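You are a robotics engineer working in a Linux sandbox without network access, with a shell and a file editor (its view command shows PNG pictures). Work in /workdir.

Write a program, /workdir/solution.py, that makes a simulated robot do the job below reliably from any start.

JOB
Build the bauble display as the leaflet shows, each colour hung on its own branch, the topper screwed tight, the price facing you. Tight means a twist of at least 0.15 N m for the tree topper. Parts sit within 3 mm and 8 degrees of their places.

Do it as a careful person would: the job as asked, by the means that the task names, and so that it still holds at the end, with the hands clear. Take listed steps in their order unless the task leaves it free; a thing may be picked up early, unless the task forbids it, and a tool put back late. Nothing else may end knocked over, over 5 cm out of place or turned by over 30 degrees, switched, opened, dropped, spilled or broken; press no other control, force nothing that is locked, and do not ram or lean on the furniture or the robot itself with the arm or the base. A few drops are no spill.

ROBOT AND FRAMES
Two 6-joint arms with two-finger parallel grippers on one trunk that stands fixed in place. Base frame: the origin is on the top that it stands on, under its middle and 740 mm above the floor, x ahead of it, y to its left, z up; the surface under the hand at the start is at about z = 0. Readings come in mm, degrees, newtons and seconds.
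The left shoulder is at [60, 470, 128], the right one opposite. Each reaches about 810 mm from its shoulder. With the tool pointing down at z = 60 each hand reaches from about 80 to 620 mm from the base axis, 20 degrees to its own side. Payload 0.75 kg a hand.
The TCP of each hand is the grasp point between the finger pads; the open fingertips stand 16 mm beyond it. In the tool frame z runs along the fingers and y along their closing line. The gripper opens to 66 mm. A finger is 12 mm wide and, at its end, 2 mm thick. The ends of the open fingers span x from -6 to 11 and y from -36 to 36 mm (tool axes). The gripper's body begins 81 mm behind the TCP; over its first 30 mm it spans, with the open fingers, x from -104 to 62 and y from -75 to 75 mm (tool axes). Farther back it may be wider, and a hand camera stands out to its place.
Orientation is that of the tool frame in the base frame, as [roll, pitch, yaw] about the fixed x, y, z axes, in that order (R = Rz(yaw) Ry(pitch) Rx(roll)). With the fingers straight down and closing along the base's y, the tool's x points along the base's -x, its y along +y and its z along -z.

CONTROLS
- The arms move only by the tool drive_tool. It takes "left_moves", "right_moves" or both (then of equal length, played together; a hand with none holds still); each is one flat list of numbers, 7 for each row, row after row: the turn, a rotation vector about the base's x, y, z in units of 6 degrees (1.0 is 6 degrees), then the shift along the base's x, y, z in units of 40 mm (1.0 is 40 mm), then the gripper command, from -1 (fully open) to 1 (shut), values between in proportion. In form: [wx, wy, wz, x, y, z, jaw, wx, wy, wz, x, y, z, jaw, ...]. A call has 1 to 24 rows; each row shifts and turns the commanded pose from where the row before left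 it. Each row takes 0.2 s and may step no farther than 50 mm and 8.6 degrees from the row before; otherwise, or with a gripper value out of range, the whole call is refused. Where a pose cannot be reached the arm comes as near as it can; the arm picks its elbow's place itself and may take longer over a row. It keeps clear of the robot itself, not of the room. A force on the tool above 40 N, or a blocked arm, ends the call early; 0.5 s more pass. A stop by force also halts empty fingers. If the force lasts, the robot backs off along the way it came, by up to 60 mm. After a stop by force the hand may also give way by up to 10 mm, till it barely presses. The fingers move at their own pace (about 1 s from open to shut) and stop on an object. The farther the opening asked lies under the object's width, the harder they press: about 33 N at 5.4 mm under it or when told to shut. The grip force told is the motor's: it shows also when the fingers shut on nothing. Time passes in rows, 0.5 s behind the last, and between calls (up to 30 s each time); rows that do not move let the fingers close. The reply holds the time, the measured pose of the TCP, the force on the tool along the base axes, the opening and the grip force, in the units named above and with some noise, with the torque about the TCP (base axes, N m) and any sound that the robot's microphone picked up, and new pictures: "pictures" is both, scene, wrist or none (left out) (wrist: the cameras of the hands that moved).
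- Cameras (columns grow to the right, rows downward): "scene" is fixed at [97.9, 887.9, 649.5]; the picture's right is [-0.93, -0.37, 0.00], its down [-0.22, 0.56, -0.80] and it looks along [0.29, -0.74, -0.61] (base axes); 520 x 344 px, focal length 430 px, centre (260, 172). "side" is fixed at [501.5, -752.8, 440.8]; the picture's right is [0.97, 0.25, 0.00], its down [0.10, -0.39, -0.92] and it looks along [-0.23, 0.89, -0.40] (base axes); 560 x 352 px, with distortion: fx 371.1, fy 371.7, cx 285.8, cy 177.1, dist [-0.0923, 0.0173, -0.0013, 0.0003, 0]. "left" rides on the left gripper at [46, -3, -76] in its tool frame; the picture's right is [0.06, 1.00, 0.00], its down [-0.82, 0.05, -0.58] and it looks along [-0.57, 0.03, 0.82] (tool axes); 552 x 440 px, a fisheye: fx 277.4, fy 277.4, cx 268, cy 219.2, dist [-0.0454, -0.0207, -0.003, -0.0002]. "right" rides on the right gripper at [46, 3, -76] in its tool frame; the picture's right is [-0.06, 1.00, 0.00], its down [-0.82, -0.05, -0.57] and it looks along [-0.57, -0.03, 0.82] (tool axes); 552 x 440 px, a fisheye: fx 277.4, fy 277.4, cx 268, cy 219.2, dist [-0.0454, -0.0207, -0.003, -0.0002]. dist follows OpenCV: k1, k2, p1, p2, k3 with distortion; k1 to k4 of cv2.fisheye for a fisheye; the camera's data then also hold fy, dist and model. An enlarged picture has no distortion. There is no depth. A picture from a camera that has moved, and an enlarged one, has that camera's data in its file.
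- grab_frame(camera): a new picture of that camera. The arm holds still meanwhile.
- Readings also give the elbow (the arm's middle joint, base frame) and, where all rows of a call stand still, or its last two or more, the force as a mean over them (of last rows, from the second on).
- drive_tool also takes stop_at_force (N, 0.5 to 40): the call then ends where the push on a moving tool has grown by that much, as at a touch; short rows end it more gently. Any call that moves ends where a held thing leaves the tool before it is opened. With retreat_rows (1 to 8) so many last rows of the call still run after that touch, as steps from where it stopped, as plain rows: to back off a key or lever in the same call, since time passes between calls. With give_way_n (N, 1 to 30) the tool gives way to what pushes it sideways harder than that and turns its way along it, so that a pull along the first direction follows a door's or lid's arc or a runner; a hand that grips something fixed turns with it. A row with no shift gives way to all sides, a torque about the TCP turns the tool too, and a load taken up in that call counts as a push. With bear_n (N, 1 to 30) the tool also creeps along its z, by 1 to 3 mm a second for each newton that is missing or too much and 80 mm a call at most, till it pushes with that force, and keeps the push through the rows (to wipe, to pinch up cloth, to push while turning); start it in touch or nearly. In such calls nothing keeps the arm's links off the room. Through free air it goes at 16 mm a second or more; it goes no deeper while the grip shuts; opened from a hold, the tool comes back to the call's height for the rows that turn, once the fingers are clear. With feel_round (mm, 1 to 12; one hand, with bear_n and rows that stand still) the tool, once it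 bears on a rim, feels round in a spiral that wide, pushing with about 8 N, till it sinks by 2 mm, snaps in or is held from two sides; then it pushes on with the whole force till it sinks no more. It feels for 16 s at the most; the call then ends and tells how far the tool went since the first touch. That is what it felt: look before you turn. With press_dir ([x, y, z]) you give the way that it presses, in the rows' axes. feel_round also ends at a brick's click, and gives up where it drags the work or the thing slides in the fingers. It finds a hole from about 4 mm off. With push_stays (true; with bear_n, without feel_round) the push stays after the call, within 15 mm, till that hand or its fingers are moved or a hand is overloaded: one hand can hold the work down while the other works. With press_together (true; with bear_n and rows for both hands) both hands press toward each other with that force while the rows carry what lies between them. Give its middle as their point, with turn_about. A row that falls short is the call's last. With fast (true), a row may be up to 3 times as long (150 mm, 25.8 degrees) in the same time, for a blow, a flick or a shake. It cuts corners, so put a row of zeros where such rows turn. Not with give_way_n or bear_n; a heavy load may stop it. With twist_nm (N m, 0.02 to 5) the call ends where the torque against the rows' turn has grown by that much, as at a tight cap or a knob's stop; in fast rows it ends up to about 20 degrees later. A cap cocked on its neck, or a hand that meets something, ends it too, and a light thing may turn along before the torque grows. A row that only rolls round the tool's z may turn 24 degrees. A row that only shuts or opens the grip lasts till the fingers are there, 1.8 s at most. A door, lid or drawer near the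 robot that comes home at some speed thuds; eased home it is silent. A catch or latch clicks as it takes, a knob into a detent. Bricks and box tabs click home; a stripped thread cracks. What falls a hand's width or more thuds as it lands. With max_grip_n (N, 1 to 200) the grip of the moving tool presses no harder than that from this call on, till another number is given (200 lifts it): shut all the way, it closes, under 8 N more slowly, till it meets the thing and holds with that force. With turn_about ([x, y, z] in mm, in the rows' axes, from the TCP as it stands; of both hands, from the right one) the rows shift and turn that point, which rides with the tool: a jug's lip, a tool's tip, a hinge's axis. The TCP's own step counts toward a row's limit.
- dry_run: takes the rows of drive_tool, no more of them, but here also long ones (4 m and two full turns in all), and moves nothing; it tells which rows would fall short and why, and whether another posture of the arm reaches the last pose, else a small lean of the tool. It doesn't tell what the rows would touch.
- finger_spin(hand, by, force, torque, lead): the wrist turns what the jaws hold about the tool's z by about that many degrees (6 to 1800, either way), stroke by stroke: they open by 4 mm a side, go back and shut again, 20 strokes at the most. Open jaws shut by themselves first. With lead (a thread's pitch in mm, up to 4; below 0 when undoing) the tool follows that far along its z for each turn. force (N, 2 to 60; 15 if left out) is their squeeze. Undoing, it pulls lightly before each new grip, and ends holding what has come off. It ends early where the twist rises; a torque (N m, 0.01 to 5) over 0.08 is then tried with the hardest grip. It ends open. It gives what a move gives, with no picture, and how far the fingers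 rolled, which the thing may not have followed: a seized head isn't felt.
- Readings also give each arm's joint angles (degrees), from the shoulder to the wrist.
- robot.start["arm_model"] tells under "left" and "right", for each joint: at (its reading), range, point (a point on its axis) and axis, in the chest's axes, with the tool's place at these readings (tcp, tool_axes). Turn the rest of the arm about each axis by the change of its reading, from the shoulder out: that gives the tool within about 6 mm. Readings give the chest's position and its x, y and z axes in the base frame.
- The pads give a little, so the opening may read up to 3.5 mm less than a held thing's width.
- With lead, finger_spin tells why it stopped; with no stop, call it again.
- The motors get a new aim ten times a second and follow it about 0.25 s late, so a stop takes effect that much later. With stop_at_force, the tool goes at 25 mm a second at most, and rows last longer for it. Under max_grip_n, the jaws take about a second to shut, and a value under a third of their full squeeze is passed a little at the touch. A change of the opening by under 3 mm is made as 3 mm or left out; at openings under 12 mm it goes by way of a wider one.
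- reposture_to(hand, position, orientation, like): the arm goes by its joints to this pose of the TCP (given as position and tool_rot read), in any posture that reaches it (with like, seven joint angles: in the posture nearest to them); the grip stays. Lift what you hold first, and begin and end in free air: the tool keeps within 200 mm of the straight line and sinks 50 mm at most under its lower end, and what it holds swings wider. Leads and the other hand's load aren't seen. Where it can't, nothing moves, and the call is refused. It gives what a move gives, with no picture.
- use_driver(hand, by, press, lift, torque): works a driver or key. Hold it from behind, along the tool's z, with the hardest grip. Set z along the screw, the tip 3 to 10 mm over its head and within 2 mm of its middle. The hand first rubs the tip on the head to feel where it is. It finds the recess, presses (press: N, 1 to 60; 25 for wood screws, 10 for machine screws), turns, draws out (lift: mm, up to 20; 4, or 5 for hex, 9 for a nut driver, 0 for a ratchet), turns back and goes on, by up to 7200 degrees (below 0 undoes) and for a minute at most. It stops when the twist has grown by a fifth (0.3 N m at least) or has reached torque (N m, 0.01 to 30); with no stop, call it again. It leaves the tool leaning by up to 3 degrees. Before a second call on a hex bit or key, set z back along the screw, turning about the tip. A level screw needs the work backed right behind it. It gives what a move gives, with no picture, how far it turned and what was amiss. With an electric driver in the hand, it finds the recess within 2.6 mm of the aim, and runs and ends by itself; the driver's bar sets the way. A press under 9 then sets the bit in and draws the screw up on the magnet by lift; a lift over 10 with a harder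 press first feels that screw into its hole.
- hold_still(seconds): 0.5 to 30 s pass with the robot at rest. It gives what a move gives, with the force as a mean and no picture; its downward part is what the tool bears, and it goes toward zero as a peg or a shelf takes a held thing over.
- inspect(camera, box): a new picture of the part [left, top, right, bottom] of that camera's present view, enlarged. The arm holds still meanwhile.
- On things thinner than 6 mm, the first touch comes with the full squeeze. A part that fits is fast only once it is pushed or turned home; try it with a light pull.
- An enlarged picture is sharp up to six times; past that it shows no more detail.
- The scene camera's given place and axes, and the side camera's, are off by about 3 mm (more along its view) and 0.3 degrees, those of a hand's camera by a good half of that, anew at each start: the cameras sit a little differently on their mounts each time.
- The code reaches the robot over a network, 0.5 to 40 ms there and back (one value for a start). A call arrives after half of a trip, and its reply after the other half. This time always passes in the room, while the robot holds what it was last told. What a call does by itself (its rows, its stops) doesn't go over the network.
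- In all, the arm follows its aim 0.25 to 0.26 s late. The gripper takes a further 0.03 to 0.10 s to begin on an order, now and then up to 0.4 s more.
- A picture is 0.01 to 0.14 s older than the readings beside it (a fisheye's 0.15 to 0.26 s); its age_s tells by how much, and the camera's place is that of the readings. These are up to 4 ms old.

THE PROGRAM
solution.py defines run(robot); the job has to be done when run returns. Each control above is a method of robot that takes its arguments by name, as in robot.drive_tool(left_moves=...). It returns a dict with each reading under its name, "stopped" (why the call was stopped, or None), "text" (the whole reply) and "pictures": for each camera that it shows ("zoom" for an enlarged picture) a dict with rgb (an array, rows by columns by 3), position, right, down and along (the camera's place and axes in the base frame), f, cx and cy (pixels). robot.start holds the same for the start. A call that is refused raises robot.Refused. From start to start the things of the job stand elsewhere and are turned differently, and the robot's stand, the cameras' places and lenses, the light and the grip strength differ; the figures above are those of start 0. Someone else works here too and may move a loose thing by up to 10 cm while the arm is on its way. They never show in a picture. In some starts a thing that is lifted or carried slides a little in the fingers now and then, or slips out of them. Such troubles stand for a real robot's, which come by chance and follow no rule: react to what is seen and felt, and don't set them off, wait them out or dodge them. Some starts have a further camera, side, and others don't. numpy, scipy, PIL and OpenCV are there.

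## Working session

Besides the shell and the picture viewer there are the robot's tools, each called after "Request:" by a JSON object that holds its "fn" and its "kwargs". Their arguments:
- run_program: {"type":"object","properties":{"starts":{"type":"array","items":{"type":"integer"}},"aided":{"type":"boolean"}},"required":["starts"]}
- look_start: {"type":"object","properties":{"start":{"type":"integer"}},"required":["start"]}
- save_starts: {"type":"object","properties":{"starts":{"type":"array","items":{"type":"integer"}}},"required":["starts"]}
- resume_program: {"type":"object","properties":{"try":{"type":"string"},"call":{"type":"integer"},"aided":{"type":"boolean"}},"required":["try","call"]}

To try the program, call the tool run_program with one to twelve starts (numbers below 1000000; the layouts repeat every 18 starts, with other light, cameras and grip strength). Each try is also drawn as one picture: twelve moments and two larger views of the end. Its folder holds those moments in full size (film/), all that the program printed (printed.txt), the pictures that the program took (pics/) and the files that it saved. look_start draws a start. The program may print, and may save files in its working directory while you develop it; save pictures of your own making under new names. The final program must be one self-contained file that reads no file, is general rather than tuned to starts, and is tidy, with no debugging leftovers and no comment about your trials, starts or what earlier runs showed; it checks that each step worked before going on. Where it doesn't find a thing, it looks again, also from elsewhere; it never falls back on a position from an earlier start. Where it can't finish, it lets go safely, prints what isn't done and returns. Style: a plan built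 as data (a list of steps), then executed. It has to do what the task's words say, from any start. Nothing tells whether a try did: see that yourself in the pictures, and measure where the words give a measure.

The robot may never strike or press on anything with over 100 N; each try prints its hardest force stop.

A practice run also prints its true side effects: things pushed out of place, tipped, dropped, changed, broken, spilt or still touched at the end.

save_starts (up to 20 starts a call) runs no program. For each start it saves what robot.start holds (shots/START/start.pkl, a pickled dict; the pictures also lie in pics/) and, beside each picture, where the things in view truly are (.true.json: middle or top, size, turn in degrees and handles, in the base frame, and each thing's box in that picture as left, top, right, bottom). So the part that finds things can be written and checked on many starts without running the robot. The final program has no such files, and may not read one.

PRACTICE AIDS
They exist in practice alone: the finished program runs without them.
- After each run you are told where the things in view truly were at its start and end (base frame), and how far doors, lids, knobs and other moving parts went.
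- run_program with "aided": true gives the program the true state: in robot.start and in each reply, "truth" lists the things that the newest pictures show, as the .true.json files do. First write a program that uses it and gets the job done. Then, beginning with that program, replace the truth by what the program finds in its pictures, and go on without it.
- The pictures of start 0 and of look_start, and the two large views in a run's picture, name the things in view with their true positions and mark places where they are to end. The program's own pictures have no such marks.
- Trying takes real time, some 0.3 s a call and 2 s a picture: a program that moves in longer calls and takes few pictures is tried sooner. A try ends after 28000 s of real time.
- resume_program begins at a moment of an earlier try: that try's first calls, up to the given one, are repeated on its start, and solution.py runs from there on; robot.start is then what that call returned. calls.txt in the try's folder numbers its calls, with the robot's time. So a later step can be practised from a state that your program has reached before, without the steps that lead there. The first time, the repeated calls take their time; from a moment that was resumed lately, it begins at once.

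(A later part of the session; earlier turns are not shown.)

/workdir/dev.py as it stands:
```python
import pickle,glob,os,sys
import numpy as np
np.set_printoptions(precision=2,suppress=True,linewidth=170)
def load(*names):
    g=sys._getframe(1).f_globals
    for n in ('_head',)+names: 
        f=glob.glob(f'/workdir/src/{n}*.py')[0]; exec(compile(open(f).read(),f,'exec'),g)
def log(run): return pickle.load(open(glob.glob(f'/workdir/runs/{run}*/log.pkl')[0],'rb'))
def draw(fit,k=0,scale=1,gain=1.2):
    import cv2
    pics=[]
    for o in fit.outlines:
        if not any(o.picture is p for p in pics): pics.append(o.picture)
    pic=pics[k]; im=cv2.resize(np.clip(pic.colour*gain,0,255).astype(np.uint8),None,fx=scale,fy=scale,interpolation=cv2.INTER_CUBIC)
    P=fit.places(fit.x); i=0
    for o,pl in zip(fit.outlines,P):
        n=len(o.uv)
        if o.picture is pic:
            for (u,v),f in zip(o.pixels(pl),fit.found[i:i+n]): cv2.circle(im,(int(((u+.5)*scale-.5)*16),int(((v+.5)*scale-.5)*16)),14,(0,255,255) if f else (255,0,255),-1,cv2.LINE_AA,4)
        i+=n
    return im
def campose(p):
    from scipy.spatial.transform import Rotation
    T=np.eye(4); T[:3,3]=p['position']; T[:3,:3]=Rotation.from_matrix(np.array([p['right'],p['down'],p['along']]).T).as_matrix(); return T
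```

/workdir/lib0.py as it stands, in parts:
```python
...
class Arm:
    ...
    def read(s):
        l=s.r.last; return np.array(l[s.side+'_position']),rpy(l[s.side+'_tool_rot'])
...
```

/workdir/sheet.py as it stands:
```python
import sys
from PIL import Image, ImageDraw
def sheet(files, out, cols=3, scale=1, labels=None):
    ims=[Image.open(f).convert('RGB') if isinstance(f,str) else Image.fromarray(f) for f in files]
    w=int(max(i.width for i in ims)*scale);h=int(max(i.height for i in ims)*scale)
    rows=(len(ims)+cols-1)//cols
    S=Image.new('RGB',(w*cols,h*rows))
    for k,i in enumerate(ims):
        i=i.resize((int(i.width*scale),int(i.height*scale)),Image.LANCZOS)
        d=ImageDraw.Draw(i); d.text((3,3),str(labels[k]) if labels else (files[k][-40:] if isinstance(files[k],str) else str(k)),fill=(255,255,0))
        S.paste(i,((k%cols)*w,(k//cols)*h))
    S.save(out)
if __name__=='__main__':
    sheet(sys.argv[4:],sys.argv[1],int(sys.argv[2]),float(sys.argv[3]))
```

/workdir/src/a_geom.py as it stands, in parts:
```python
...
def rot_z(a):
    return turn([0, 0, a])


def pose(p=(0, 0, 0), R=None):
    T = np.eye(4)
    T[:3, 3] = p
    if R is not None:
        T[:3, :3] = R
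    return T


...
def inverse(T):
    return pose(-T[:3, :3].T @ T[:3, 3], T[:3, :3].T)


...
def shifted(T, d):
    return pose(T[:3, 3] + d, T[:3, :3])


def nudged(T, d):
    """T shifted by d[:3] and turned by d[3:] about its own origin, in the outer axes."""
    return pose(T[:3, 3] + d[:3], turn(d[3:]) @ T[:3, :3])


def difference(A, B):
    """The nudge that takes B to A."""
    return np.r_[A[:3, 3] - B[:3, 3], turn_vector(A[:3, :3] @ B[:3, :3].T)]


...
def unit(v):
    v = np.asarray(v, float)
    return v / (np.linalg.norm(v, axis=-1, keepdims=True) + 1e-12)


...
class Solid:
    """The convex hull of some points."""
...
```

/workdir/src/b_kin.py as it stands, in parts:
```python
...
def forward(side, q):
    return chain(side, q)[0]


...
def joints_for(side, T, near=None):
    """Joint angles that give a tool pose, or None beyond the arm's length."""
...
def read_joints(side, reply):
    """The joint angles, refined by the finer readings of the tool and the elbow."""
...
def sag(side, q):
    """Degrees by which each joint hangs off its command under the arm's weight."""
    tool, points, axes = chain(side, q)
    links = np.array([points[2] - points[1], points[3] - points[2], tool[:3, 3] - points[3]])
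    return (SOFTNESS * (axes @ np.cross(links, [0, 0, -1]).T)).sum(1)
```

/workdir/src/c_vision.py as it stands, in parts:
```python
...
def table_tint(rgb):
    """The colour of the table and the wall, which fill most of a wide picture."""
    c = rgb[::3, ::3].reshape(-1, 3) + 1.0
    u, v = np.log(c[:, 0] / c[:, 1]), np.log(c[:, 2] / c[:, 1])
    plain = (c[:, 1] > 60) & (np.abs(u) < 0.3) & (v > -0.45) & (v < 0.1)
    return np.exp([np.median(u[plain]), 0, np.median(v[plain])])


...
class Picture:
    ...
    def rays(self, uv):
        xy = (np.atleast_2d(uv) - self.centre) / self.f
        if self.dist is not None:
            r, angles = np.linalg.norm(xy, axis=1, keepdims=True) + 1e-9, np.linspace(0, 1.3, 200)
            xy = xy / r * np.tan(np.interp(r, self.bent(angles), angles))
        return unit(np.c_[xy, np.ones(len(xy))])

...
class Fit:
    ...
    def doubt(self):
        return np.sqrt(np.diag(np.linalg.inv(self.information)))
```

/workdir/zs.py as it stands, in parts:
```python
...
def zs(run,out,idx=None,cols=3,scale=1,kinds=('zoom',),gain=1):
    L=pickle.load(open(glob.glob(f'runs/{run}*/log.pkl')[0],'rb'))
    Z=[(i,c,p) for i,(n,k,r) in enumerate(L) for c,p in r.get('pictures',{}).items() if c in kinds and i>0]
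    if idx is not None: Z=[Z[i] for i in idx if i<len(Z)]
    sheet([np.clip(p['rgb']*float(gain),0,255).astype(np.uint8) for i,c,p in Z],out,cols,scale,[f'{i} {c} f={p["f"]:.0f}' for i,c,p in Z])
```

```bash
cd /workdir; cat > t7.py <<'E'
from dev import *
load('a_','b_')
L=log('007'); s='left'; q=read_joints(s,L[0][2]); aim=forward(s,q-sag(s,q)); c=q-sag(s,q); k1=0
for i,(n,k,r) in enumerate(L[1:]):
    if n!='drive_tool': continue
    M=np.array(k[s+'_moves']).reshape(-1,7)
    for m in M: aim=nudged(aim,np.r_[m[3:6]*40,m[:3]*6])
    qn=read_joints(s,r); cn=joints_for(s,aim,q)
    if len(M)==1:
        k1+=1
        if k1<=18 or 54<k1<=90: print(round(r['clock'],1),'dc',(cn-c),'dq',qn-q,'lag',cn-qn+sag(s,qn))
    q=qn;c=cn
E
python t7.py | sed 's/  */ /g; s/-0\. /0 /g; s/ 0\. / 0 /g; s/0\./\./g'
```

```text
8.8 dc [ 0 . 0 0 0 -.] dq [ 0 -.03 .06 .01 -.11 0 ] lag [ .35 -1.08 .28 -.59 .43 .3 ]
131.7 dc [-.25 -.58 .54 .28 -.68 -.09] dq [-.17 .01 .01 .48 -.53 -.38] lag [ .31 -.01 -.01 -.49 .53 .38]
132.4 dc [ .05 0 . 0 0 0 ] dq [-.02 0 .01 -.01 -.06 0 ] lag [ .38 -.01 -.02 -.48 .59 .38]
133.2 dc [ .05 0 0 0 . 0 ] dq [. 0 . 0 . .] lag [ .43 -.01 -.02 -.48 .59 .38]
133.9 dc [ .05 0 0 . 0 0 ] dq [. 0 . 0 . .] lag [ .48 -.01 -.02 -.48 .59 .38]
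134.6 dc [ .05 0 . 0 0 . ] dq [ .12 -.01 0 .01 -.01 .17] lag [ .42 -.01 -.03 -.49 .61 .21]
135.3 dc [ .05 0 . 0 0 0 ] dq [ .01 -.02 .01 .01 .02 0 ] lag [ .45 .01 -.03 -.5 .58 .21]
136.1 dc [ .05 0 . 0 0 . ] dq [. 0 . 0 . .] lag [ .5 .01 -.03 -.5 .58 .21]
136.8 dc [.05 0 . 0 . 0 ] dq [. 0 . 0 . .] lag [ .55 .01 -.03 -.5 .58 .21]
137.5 dc [ .05 0 0 . 0 0 ] dq [ .02 .02 .16 -.09 .01 .12] lag [ .58 -.01 -.19 -.41 .57 .09]
138.2 dc [-.72 .01 .19 .41 -.57 -.09] dq [-.46 -.02 .27 .31 -.52 -.18] lag [ .32 .02 -.27 -.31 .53 .18]
138.9 dc [-.05 0 . 0 . 0 ] dq [-.03 0 .02 .01 -.03 -.01] lag [ .3 .02 -.29 -.32 .56 .19]
139.7 dc [-.05 0 . 0 . 0 ] dq [. 0 . 0 . .] lag [ .25 .02 -.29 -.32 .56 .19]
14.4 dc [-.05 0 . 0 0 . ] dq [. 0 . 0 . .] lag [ .2 .02 -.29 -.32 .56 .19]
141.1 dc [-.05 0 . 0 . 0 ] dq [-.21 .02 .01 .12 -.1 -.11] lag [ .36 0 -.3 -.44 .66 .3 ]
141.8 dc [-.05 0 . 0 0 0 ] dq [-.2 -.01 .01 .15 -.12 -.21] lag [ .51 .02 -.3 -.59 .78 .51]
142.6 dc [-.05 0 . 0 0 . ] dq [. 0 . 0 . .] lag [ .46 .02 -.3 -.59 .78 .51]
143.3 dc [-.05 0 . 0 0 0 ] dq [-.09 .05 -.01 .1 -.01 -.18] lag [ .5 -.03 -.29 -.69 .79 .7 ]
173.3 dc [ 0 . -.1 0 0 . ] dq [-.38 0 .03 .32 -.87 -.5 ] lag [ .58 -.01 -.79 -.39 1.09 .42]
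175.5 dc [-.67 .66 .81 .57 -.77 -.3 ] dq [-.3 0 -.01 .28 -.39 -.05] lag [ .3 0 .01 -.13 .39 .05]
176.2 dc [ 0 . 0 .05 0 0 ] dq [ 0 0 .11 0 -.11 -.01] lag [ .3 .01 -.1 -.08 .5 .06]
177.0 dc [0 0 0 .05 0 0 ] dq [. 0 . 0 . .] lag [ .3 .01 -.1 -.03 .5 .06]
177.7 dc [. 0 . .05 0 . ] dq [-.02 .01 -.02 .05 .01 .01] lag [ .32 0 -.09 -.03 .49 .05]
178.4 dc [ 0 . 0 .05 0 0 ] dq [ .16 0 .09 -.13 -.03 .38] lag [ .16 0 -.18 .15 .52 -.33]
179.1 dc [0 0 . .05 0 0 ] dq [. 0 . 0 . .] lag [ .16 0 -.18 .2 .52 -.33]
179.8 dc [. 0 . .05 0 . ] dq [0 -.01 0 . .02 0 ] lag [ .16 .02 -.18 .25 .5 -.33]
18.6 dc [ 0 0 0 .05 0 0 ] dq [ .12 -.01 -.02 -.07 -.01 .07] lag [ .04 .02 -.16 .36 .51 -.39]
181.3 dc [0 0 . .05 0 . ] dq [-.17 .01 .03 .59 0 -.39] lag [ .21 .01 -.19 -.18 .51 0 ]
182.0 dc [-.21 -.01 .19 .03 -.51 0 ] dq [-.03 .01 -.01 -.01 .02 -.06] lag [ .03 -.01 .01 -.14 -.02 .06]
182.8 dc [ 0 . 0 -.05 0 0 ] dq [. 0 . 0 . .] lag [ .03 -.01 .01 -.19 -.02 .06]
183.5 dc [ 0 . 0 -.05 0 . ] dq [. 0 . 0 . .] lag [ .03 -.01 .01 -.24 -.02 .06]
184.2 dc [ 0 . 0 -.05 0 0 ] dq [-.06 0 . .02 -.05 -.03] lag [ .09 -.01 0 -.32 .03 .08]
184.9 dc [ 0 . 0 -.05 0 . ] dq [-.01 0 -.01 -.01 0 -.01] lag [ .11 -.01 .02 -.36 .03 .09]
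185.7 dc [0 0 0 -.05 0 0 ] dq [. 0 . 0 . .] lag [ .11 -.01 .02 -.41 .03 .09]
186.4 dc [ 0 . 0 -.05 0 0 ] dq [-.03 -.01 .02 -.31 -.27 .03] lag [ .14 0 -.01 -.15 .31 .06]
187.1 dc [0 0 . -.05 0 0 ] dq [-.01 -.02 .04 -.01 -.06 0 ] lag [ .14 .02 -.04 -.19 .36 .06]
187.8 dc [ 0 . 0 -.05 0 . ] dq [. 0 . 0 . .] lag [ .14 .02 -.04 -.24 .36 .06]
19.1 dc [-.11 -.7 .96 -.06 -.53 .24] dq [-.01 0 .01 0 -.05 0 ] lag [ .01 0 -.01 0 .24 0 ]
19.8 dc [. 0 . 0 .05 0 ] dq [. 0 . 0 . .] lag [ .01 0 -.01 0 .29 0 ]
191.5 dc [0 0 0 . .05 0 ] dq [-.05 -.01 .02 .01 0 -.1 ] lag [ .06 .01 -.03 -.01 .33 .1 ]
192.2 dc [ 0 . 0 0 .05 0 ] dq [-.02 .01 -.01 0 0 .03] lag [ .08 0 -.02 -.01 .38 .07]
193.0 dc [0 0 . 0 .05 0 ] dq [. 0 . 0 . .] lag [ .08 0 -.02 -.01 .43 .07]
193.7 dc [. 0 . 0 .05 0 ] dq [. 0 . 0 . .] lag [ .08 0 -.02 -.01 .48 .07]
194.4 dc [0 0 0 . .05 0 ] dq [-.02 0 -.01 .09 0 -.12] lag [ .1 0 -.01 -.1 .52 .19]
195.1 dc [ 0 . 0 . .05 0 ] dq [. 0 . 0 . .] lag [ .1 0 -.01 -.1 .57 .19]
195.9 dc [. 0 . 0 .05 0 ] dq [. 0 . 0 . .] lag [ .1 0 -.01 -.1 .62 .19]
196.6 dc [-.1 0 .01 .1 -.8 -.19] dq [-.12 0 -.02 .24 -.17 -.04] lag [ .12 0 .02 -.24 -.01 .04]
197.3 dc [0 0 0 . -.05 0 ] dq [ .01 -.01 .02 -.01 -.05 .04] lag [ .11 .01 0 -.23 -.01 -.01]
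198.0 dc [0 0 . 0 -.05 0 ] dq [. 0 . 0 . .] lag [ .11 .01 0 -.23 -.06 -.01]
198.9 dc [ 0 . 0 . -.05 0 ] dq [-.11 -.02 .08 0 -.69 -.23] lag [ .22 .03 -.08 -.24 .58 .22]
199.6 dc [ 0 . 0 0 -.05 0 ] dq [-.01 0 -.01 .02 .04 -.01] lag [ .23 .03 -.07 -.26 .5 .23]
20.3 dc [0 0 . 0 -.05 0 ] dq [0 0 .01 -.02 .08 .01] lag [ .23 .03 -.08 -.24 .36 .23]
201.0 dc [ 0 . 0 0 -.05 0 ] dq [. 0 . 0 . .] lag [ .23 .03 -.08 -.24 .31 .23]
201.8 dc [0 0 . 0 -.05 0 ] dq [. 0 . 0 . .] lag [ .23 .03 -.08 -.24 .26 .23]
```

```bash
cd /workdir; cat > t7.py <<'E'
from dev import *
load('a_','b_')
L=log('007'); s='left'; q=read_joints(s,L[0][2]); aim=forward(s,q-sag(s,q)); c=q-sag(s,q); k1=0; W=rot_z(27)
f=lambda v:' '.join('%5d'%round(100*x) for x in v)
for i,(n,k,r) in enumerate(L[1:]):
    if n!='drive_tool': continue
    M=np.array(k[s+'_moves']).reshape(-1,7)
    for m in M: aim=nudged(aim,np.r_[m[3:6]*40,m[:3]*6])
    qn=read_joints(s,r); cn=joints_for(s,aim,q); T=pose(r['left_position'],Rotation.from_euler('xyz',r['left_tool_rot'],degrees=True).as_matrix())
    if len(M)==1:
        k1+=1
        if 56<k1<=92: d=difference(aim,T); print(f(W@M[0,3:6]*40),'|',f(W@d[:3]),'|',f(W@d[3:]),'|',np.array(r['left_joint angles'])[[0,1,3,4,5,6]],r['left_elbow'])
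    q=qn;c=cn
E
python t7.py
```

```text
   -3    13    -8 |   -77    51   531 |     1   -64     3 | [ 10.9 -34.  120.2  30.9  59.5 -47.2] [-56.1, 492.1, 409.9]
   -3    13    -8 |   -80    64   523 |     6   -62     3 | [ 10.9 -34.  120.2  30.9  59.5 -47.2] [-56.1, 492.1, 409.9]
   -3    13    -8 |   -83    76   516 |    11   -61    14 | [ 10.9 -34.  120.2  30.8  59.5 -47.2] [-56.1, 492.1, 409.9]
   -3    13    -8 |   -81    35   548 |     3   -54    20 | [ 10.8 -34.  120.3  31.   59.5 -47.6] [-56.1, 492.1, 409.9]
   -3    13    -8 |   -84    48   540 |     8   -52    20 | [ 10.8 -34.  120.3  31.   59.5 -47.6] [-56.1, 492.1, 409.9]
   -3    13    -8 |   -78    65   532 |    12   -51    21 | [ 10.8 -34.  120.3  31.   59.5 -47.6] [-56.1, 492.1, 409.9]
   -3    13    -8 |   -90    28   495 |    21   -40    11 | [ 10.6 -34.  120.3  31.   59.5 -47.7] [-56.1, 492.1, 409.9]
   -3    13    -8 |   -52   -17   607 |    -3   -70    -3 | [ 10.8 -34.  120.3  30.4  59.5 -47.3] [-56.1, 492.1, 409.9]
   84   -30   -48 |    32   -25   559 |    11   -97    10 | [ 10.8 -34.  120.3  30.4  59.5 -47.2] [-56.1, 492.1, 409.9]
    3   -13     8 |    35   -37   567 |     6   -98     9 | [ 10.8 -34.  120.3  30.4  59.5 -47.2] [-56.1, 492.1, 409.9]
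    3   -13     8 |    38   -50   574 |     1  -100     9 | [ 10.8 -34.  120.3  30.4  59.5 -47.2] [-56.1, 492.1, 409.9]
    3   -13     8 |    32   -45   582 |   -10   -98     2 | [ 10.9 -34.  120.3  30.4  59.5 -47.2] [-56.1, 492.1, 409.9]
    3   -13     8 |    30   -48   580 |   -15  -100     1 | [ 10.9 -34.  120.3  30.4  59.5 -47.2] [-56.1, 492.1, 409.9]
    3   -13     8 |    33   -61   587 |   -19  -101     1 | [ 10.9 -34.  120.3  30.4  59.5 -47.2] [-56.1, 492.1, 409.9]
    3   -13     8 |   -44   -25   515 |    -1   -69    -2 | [ 10.9 -34.  120.3  30.7  59.2 -47.2] [-56.1, 492.1, 409.9]
    3   -13     8 |   -41   -37   523 |    -6   -70    -3 | [ 10.9 -34.  120.4  30.7  59.1 -47.2] [-56.1, 492.1, 409.9]
    3   -12     8 |   -38   -50   530 |   -11   -72    -3 | [ 10.9 -34.  120.4  30.7  59.1 -47.2] [-56.1, 492.1, 409.9]
 -246   -97  -228 |   -36   -45   503 |    10   -77    -4 | [ 10.  -33.6 120.3  31.6  60.  -47.8] [-55.1, 489.9, 410.8]
  -13    -9    -8 |   -48   -53   494 |     9   -73    -7 | [ 10.  -33.6 120.3  31.6  60.  -47.8] [-55.1, 489.9, 410.8]
  -13    -9    -8 |   -52   -35   496 |    15   -71   -12 | [ 10.1 -33.6 120.3  31.6  60.  -47.7] [-55.1, 489.9, 410.8]
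  -13    -9    -8 |   -69   -35   488 |    14   -67    -5 | [ 10.1 -33.6 120.3  31.6  60.  -47.7] [-55.1, 489.9, 410.8]
  -13    -9    -8 |   -82   -43   479 |    12   -63    -8 | [ 10.1 -33.6 120.3  31.6  60.  -47.7] [-55.1, 489.9, 410.8]
  -13    -9    -8 |   -94   -52   471 |    11   -59   -10 | [ 10.1 -33.6 120.3  31.6  60.  -47.7] [-55.1, 489.9, 410.8]
  -13    -9    -8 |  -102   -69   472 |     6   -64   -23 | [ 10.1 -33.6 120.3  31.5  60.  -47.6] [-55.1, 489.9, 410.8]
  -13    -9    -8 |  -115   -78   464 |     5   -60   -25 | [ 10.1 -33.6 120.3  31.5  60.  -47.6] [-55.1, 489.9, 410.8]
  -13    -9    -8 |  -128   -87   456 |     4   -56   -28 | [ 10.1 -33.6 120.3  31.5  60.  -47.6] [-55.1, 489.9, 410.8]
  193   110   109 |    34    -4   564 |    -8  -101    10 | [ 10.2 -33.6 120.3  31.3  59.9 -47.6] [-54.9, 491.0, 411.1]
   12     9     9 |    42    -9   573 |    -3   -96    22 | [ 10.2 -33.6 120.3  31.3  59.8 -47.6] [-54.9, 491.0, 411.1]
   12     9     9 |    55     0   582 |    -2  -100    25 | [ 10.2 -33.6 120.3  31.3  59.8 -47.6] [-54.9, 491.0, 411.1]
   12     9     9 |   -84   -46   520 |     2   -62   -17 | [ 10.4 -33.6 120.4  31.3  59.1 -47.4] [-54.9, 491.0, 411.1]
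   12     9     9 |   -63   -33   529 |    -1   -75   -14 | [ 10.4 -33.6 120.4  31.3  59.1 -47.4] [-54.9, 491.0, 411.1]
   12     9     9 |   -28    -2   557 |     7   -82    -4 | [ 10.4 -33.6 120.4  31.3  59.2 -47.4] [-54.9, 491.0, 411.1]
   12     9     9 |   -16     7   566 |     8   -86    -2 | [ 10.4 -33.6 120.4  31.3  59.2 -47.4] [-54.9, 491.0, 411.1]
   12     9     9 |    -4    15   575 |     9   -91     1 | [ 10.4 -33.6 120.4  31.3  59.2 -47.4] [-54.9, 491.0, 411.1]
   12     9     9 |     9    24   583 |    10   -95     4 | [ 10.4 -33.6 120.4  31.3  59.2 -47.4] [-54.9, 491.0, 411.1]
```

```bash
cd /workdir; python zs.py >/dev/null 2>&1; python -c "
from zs import zs
zs('007','v/a.png',[0,1,2],3,1)" ; cat zs.py
```

```text
import pickle,sys,glob,numpy as np
from sheet import sheet
def zs(run,out,idx=None,cols=3,scale=1,kinds=('zoom',),gain=1):
    L=pickle.load(open(glob.glob(f'runs/{run}*/log.pkl')[0],'rb'))
    Z=[(i,c,p) for i,(n,k,r) in enumerate(L) for c,p in r.get('pictures',{}).items() if c in kinds and i>0]
    if idx is not None: Z=[Z[i] for i in idx if i<len(Z)]
    sheet([np.clip(p['rgb']*float(gain),0,255).astype(np.uint8) for i,c,p in Z],out,cols,scale,[f'{i} {c} f={p["f"]:.0f}' for i,c,p in Z])
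```

View /workdir/v/a.png

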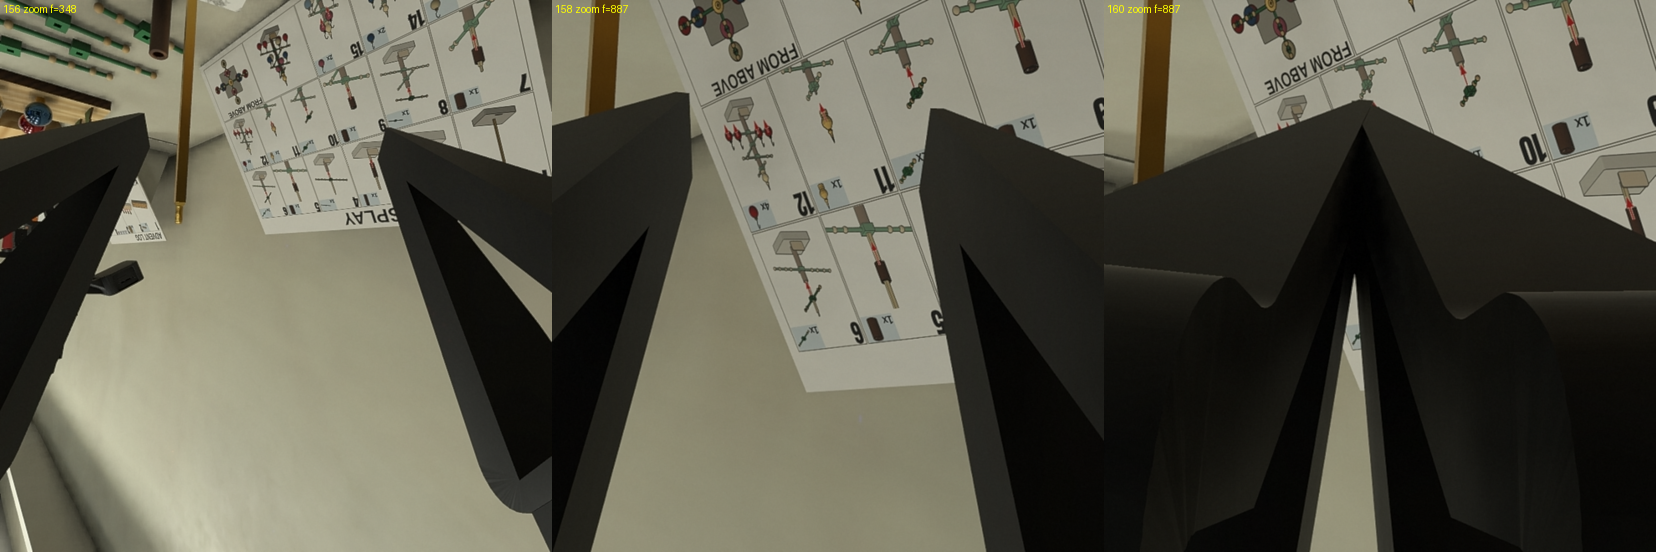

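```bash
cd /workdir; cat > t8.py <<'E'
from dev import *
load('a_','b_','c_')
from sheet import sheet
L=log('007'); tint=table_tint(L[0][2]['pictures']['left']['rgb']); V=[]
for n,k,r in L:
    if 'left_position' in r: last=r
    if n=='inspect':
        z=r['pictures']['zoom']; T=pose(last['left_position'],Rotation.from_euler('xyz',last['left_tool_rot'],degrees=True).as_matrix())
        V.append((Picture(z,tint),inverse(T)@campose(z),last['left_grip_width']))
print(V[0][1])
def tip(s,g):
    return [Solid([(x,s*y,z) for x,y,z in [(-6+g[0],0,16),(6+g[1],0,16),(-6+g[0],1.5+g[2],16),(6+g[1],1.5+g[2],16),(-14+g[3],0+g[6],-10),(14+g[4],0+g[6],-10),(-14+g[3],10+g[5],-10),(14+g[4],10+g[5],-10)]],'dark',creases=False)]
def fit(g,sl=25):
    def layout(x): return [(p,[(tip(s,g),inverse(shifted(m,x))@pose((0,s*w/2,0))) for s in (1,-1)],[]) for p,m,w in V[:2]]
    return Fit(layout,[3,3,3],slide=sl,reaches=(14,10,6,4,2.5,2))
f=fit(np.zeros(7)); print(f.x,f.doubt(),f.support)
def tri(pts):
    A=[];b=[]
    for (k,s,uv) in pts:
        p,m,w=V[k]; d=m[:3,:3]@p.rays(np.array(uv,float))[0]; P=np.eye(3)-np.outer(d,d); A.append(P); b.append(P@(m[:3,3]-[0,s*w/2,0]))
    x=np.linalg.lstsq(np.vstack(A),np.hstack(b),rcond=None); return x[0],x[1]
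print(tri([(0,-1,(143.5,113)),(1,-1,(136.5,92.5)),(0,1,(385.5,127)),(1,1,(378.5,108))]))
print(tri([(0,-1,(149,146)),(1,-1,(140,178)),(0,1,(378,158)),(1,1,(367.5,188))]))
sheet([draw(f,0,1,2),draw(f,1,1,2)],'v/a.png',2)
E
python t8.py
```

```text
[[  0.06  -0.82  -0.57  46.72]
 [  1.     0.05   0.03  -3.43]
 [ -0.    -0.57   0.82 -74.53]
 [  0.     0.     0.     1.  ]]
[-5.61  1.61  3.87] [0.1  0.04 0.24] [np.float64(0.1262135922330097), np.float64(0.13333333333333333), np.float64(0.10080645161290322), np.float64(0.203125)]
(array([10.64, -2.26, 15.84]), array([0.05]))
(array([ 0.93, -2.14, 15.78]), array([0.05]))
```

View /workdir/v/a.png

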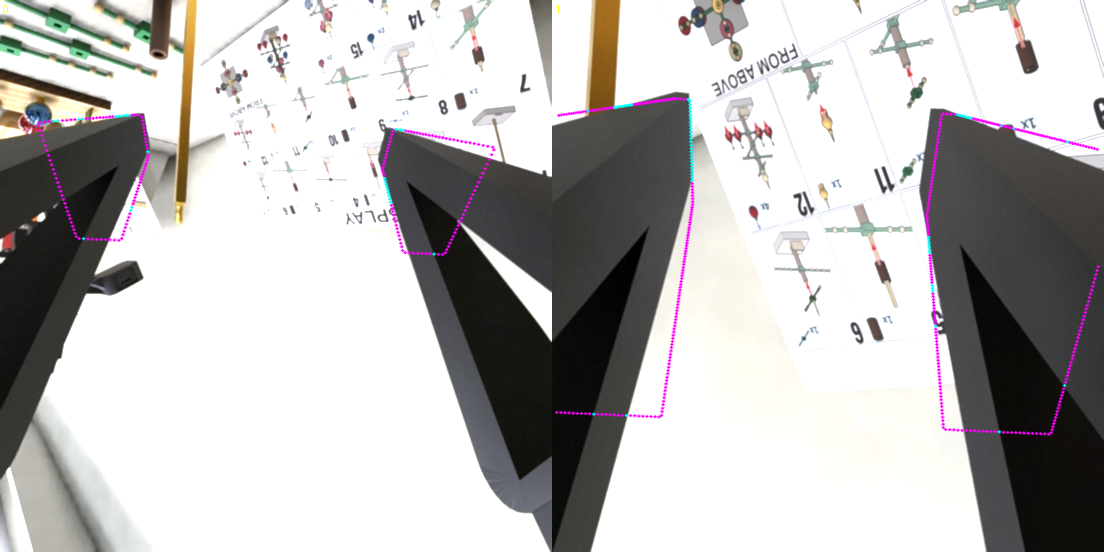

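```bash
cd /workdir; cat > t9.py <<'E'
exec(open('t8.py').read().split('print(V[0][1])')[0])
def onface(k,s,uv,dy=0):
    p,m,w=V[k]; m=shifted(m,[-1.6,2.2,0.3]); d=m[:3,:3]@p.rays(np.array(uv,float))[0]; t=(s*(w/2+dy)-m[1,3])/d[1]; return (m[:3,3]+t*d)[[0,2]].round(1)
for uv in [(143.5,113),(149,146),(100,262),(50,372),(0,478),(118,166),(0,218),(0,420)]: print('L',uv,onface(0,-1,uv))
for uv in [(385.5,127),(378,158),(420,290),(475,455),(495,495),(530,513),(408,181),(520,480),(551,290)]: print('R',uv,onface(0,1,uv))
im=[np.clip((V[k][0].colour/255)**.5*400,0,255).astype(np.uint8) for k in (0,1)]
sheet([cv2.resize(im[0][90:300,0:210],(630,630),interpolation=cv2.INTER_CUBIC),cv2.resize(im[0][100:310,342:552],(630,630),interpolation=cv2.INTER_CUBIC)],'v/a.png',2)
E
python t9.py; python - <<'E'
import pickle,glob
for run in ('003','004','005'):
    L=pickle.load(open(glob.glob(f'/workdir/runs/{run}*/log.pkl')[0],'rb')); print(run,[(i,k['camera'][0]) for i,(n,k,r) in enumerate(L) if n=='inspect'])
E
```

```text
L (143.5, 113) [ 9.2 15.8]
L (149, 146) [-0.7 16.1]
L (100, 262) [ -7.9 -22.8]
L (50, 372) [-10.8 -44.4]
L (0, 478) [-12.2 -57.7]
L (118, 166) [ 4.9 -5.6]
L (0, 218) [ 16.9 -40.1]
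L (0, 420) [ -5.4 -53.6]
R (385.5, 127) [ 8.8 16.4]
R (378, 158) [-0.5 15.9]
R (420, 290) [ -9.  -25.9]
R (475, 455) [-13.8 -53.3]
R (495, 495) [-13.  -58.3]
R (530, 513) [ -7.2 -61.5]
R (408, 181) [ 5.1 -6. ]
R (520, 480) [ -6.1 -58.6]
R (551, 290) [ 15.7 -47.2]
003 [(4, 'r'), (5, 'r'), (6, 'r'), (7, 'r'), (8, 'r'), (9, 'r'), (10, 'r'), (11, 'r'), (12, 'r'), (16, 'l'), (17, 'l'), (18, 'l'), (19, 'l'), (20, 'l'), (21, 'l'), (22, 'l'), (23, 'l'), (24, 'l')]
004 [(4, 'l'), (5, 'l'), (6, 'l'), (7, 'l'), (10, 'l'), (13, 'l'), (17, 'l'), (21, 'l'), (22, 'l'), (26, 'r'), (29, 'r'), (31, 's'), (32, 's'), (33, 's'), (34, 's'), (35, 's'), (36, 's')]
005 [(6, 's'), (7, 's'), (9, 's'), (10, 's'), (12, 's'), (13, 's'), (18, 'r'), (19, 'r'), (20, 'r'), (21, 'r'), (22, 'r'), (23, 'r')]
```

View /workdir/v/a.png

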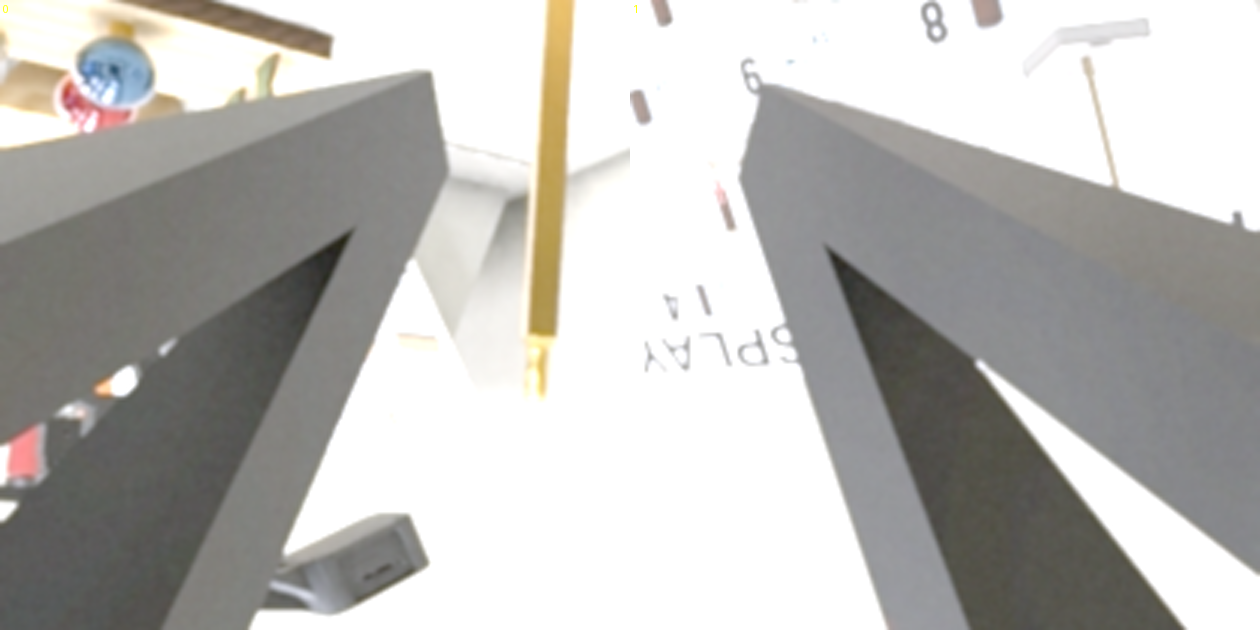

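```bash
cd /workdir; cat > t9.py <<'E'
exec(open('t8.py').read().split('print(V[0][1])')[0])
SH=np.array([-2.3,2.2,0.2])
def line(obs,zs):
    N=[];D=[]
    for k,s,a,b in obs:
        p,m,w=V[k]; m=shifted(m,SH); n=unit(np.cross(*(p.rays(np.array([a,b],float))@m[:3,:3].T))); o=m[:3,3]-[0,s*w/2,0]
        N.append(n*[1,s,1]); D.append(n@o)
    N=np.array(N);D=np.array(D)
    for z in zs:
        x=np.linalg.lstsq(N[:,:2],D-N[:,2]*z,rcond=None); print(z,x[0],x[1])
line([(0,-1,(149,146),(54,300)) if 0 else (0,-1,(149,146),(83,299)),(1,-1,(140,178),(39,551)),(0,1,(378,158),(427,309)),(1,1,(367.5,188),(435,551))],(16,0,-20))
line([(0,-1,(138,113),(0,141)),(1,-1,(125,92),(0,127)),(0,1,(391,127),(551,177)),(1,1,(392,108),(551,164))],(16,0,-20))
E
python t9.py
```

```text
16 [-0.78 -0.26] [0.02]
0 [-7.01  1.47] [0.02]
-20 [-14.79   3.62] [0.03]
16 [7.93 2.92] [0.]
0 [10.78 11.12] [0.16]
-20 [14.34 21.37] [0.71]
```

```bash
cd /workdir; cat > t9.py <<'E'
exec(open('t8.py').read().split('print(V[0][1])')[0])
def tip(s,g):
    return [Solid([(x,s*y,z) for x,y,z in [(-1.4,0,16),(8.3+g[0],0,16),(-1.4,1.4+g[1],16),(8.3+g[0],1.4+g[1],16),(-7+g[2],1+g[3],0),(11,0,0),(-7+g[2],7+g[4],0),(11+g[5],7+g[4],0)]],'dark',creases=False)]
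def fit(g,sl=25):
    def layout(x): return [(p,[(tip(s,g),inverse(shifted(m,x+x0))@pose((0,s*(w/2+g[6]),0))) for s in (1,-1)],[]) for p,m,w in V[:2]]
    return Fit(layout,[3,3,3],slide=sl,reaches=(6,4,2.5,2))
x0=np.array([-2.3,2.2,.2]); g=np.zeros(7)
def sc(g): f=fit(g,0); return (np.exp(-f.misses**2/.6)*f.found).sum()/len(f.found)
best=sc(g)
for st in (1,.5,.25,.12):
  for rep in range(2):
    for i in range(7):
        for d in (st,-st):
            while True:
                h=g.copy(); h[i]+=d; s=sc(h)
                if s>best+1e-4: best,g=s,h
                else: break
x0=np.zeros(3); f=fit(g); print(g,best,f.x,f.doubt(),f.support)
sheet([draw(f,0,1,1),draw(f,1,1,1)],'v/a.png',2)
E
python t9.py
```

```text
[-1.    0.25 -0.75  0.25  0.25  0.    0.  ] 0.3249205547101717 [-3.07  2.19 -0.46] [0.06 0.02 0.16] [np.float64(0.5166666666666667), np.float64(0.5737704918032787), np.float64(0.4817073170731707), np.float64(0.24848484848484848)]
```

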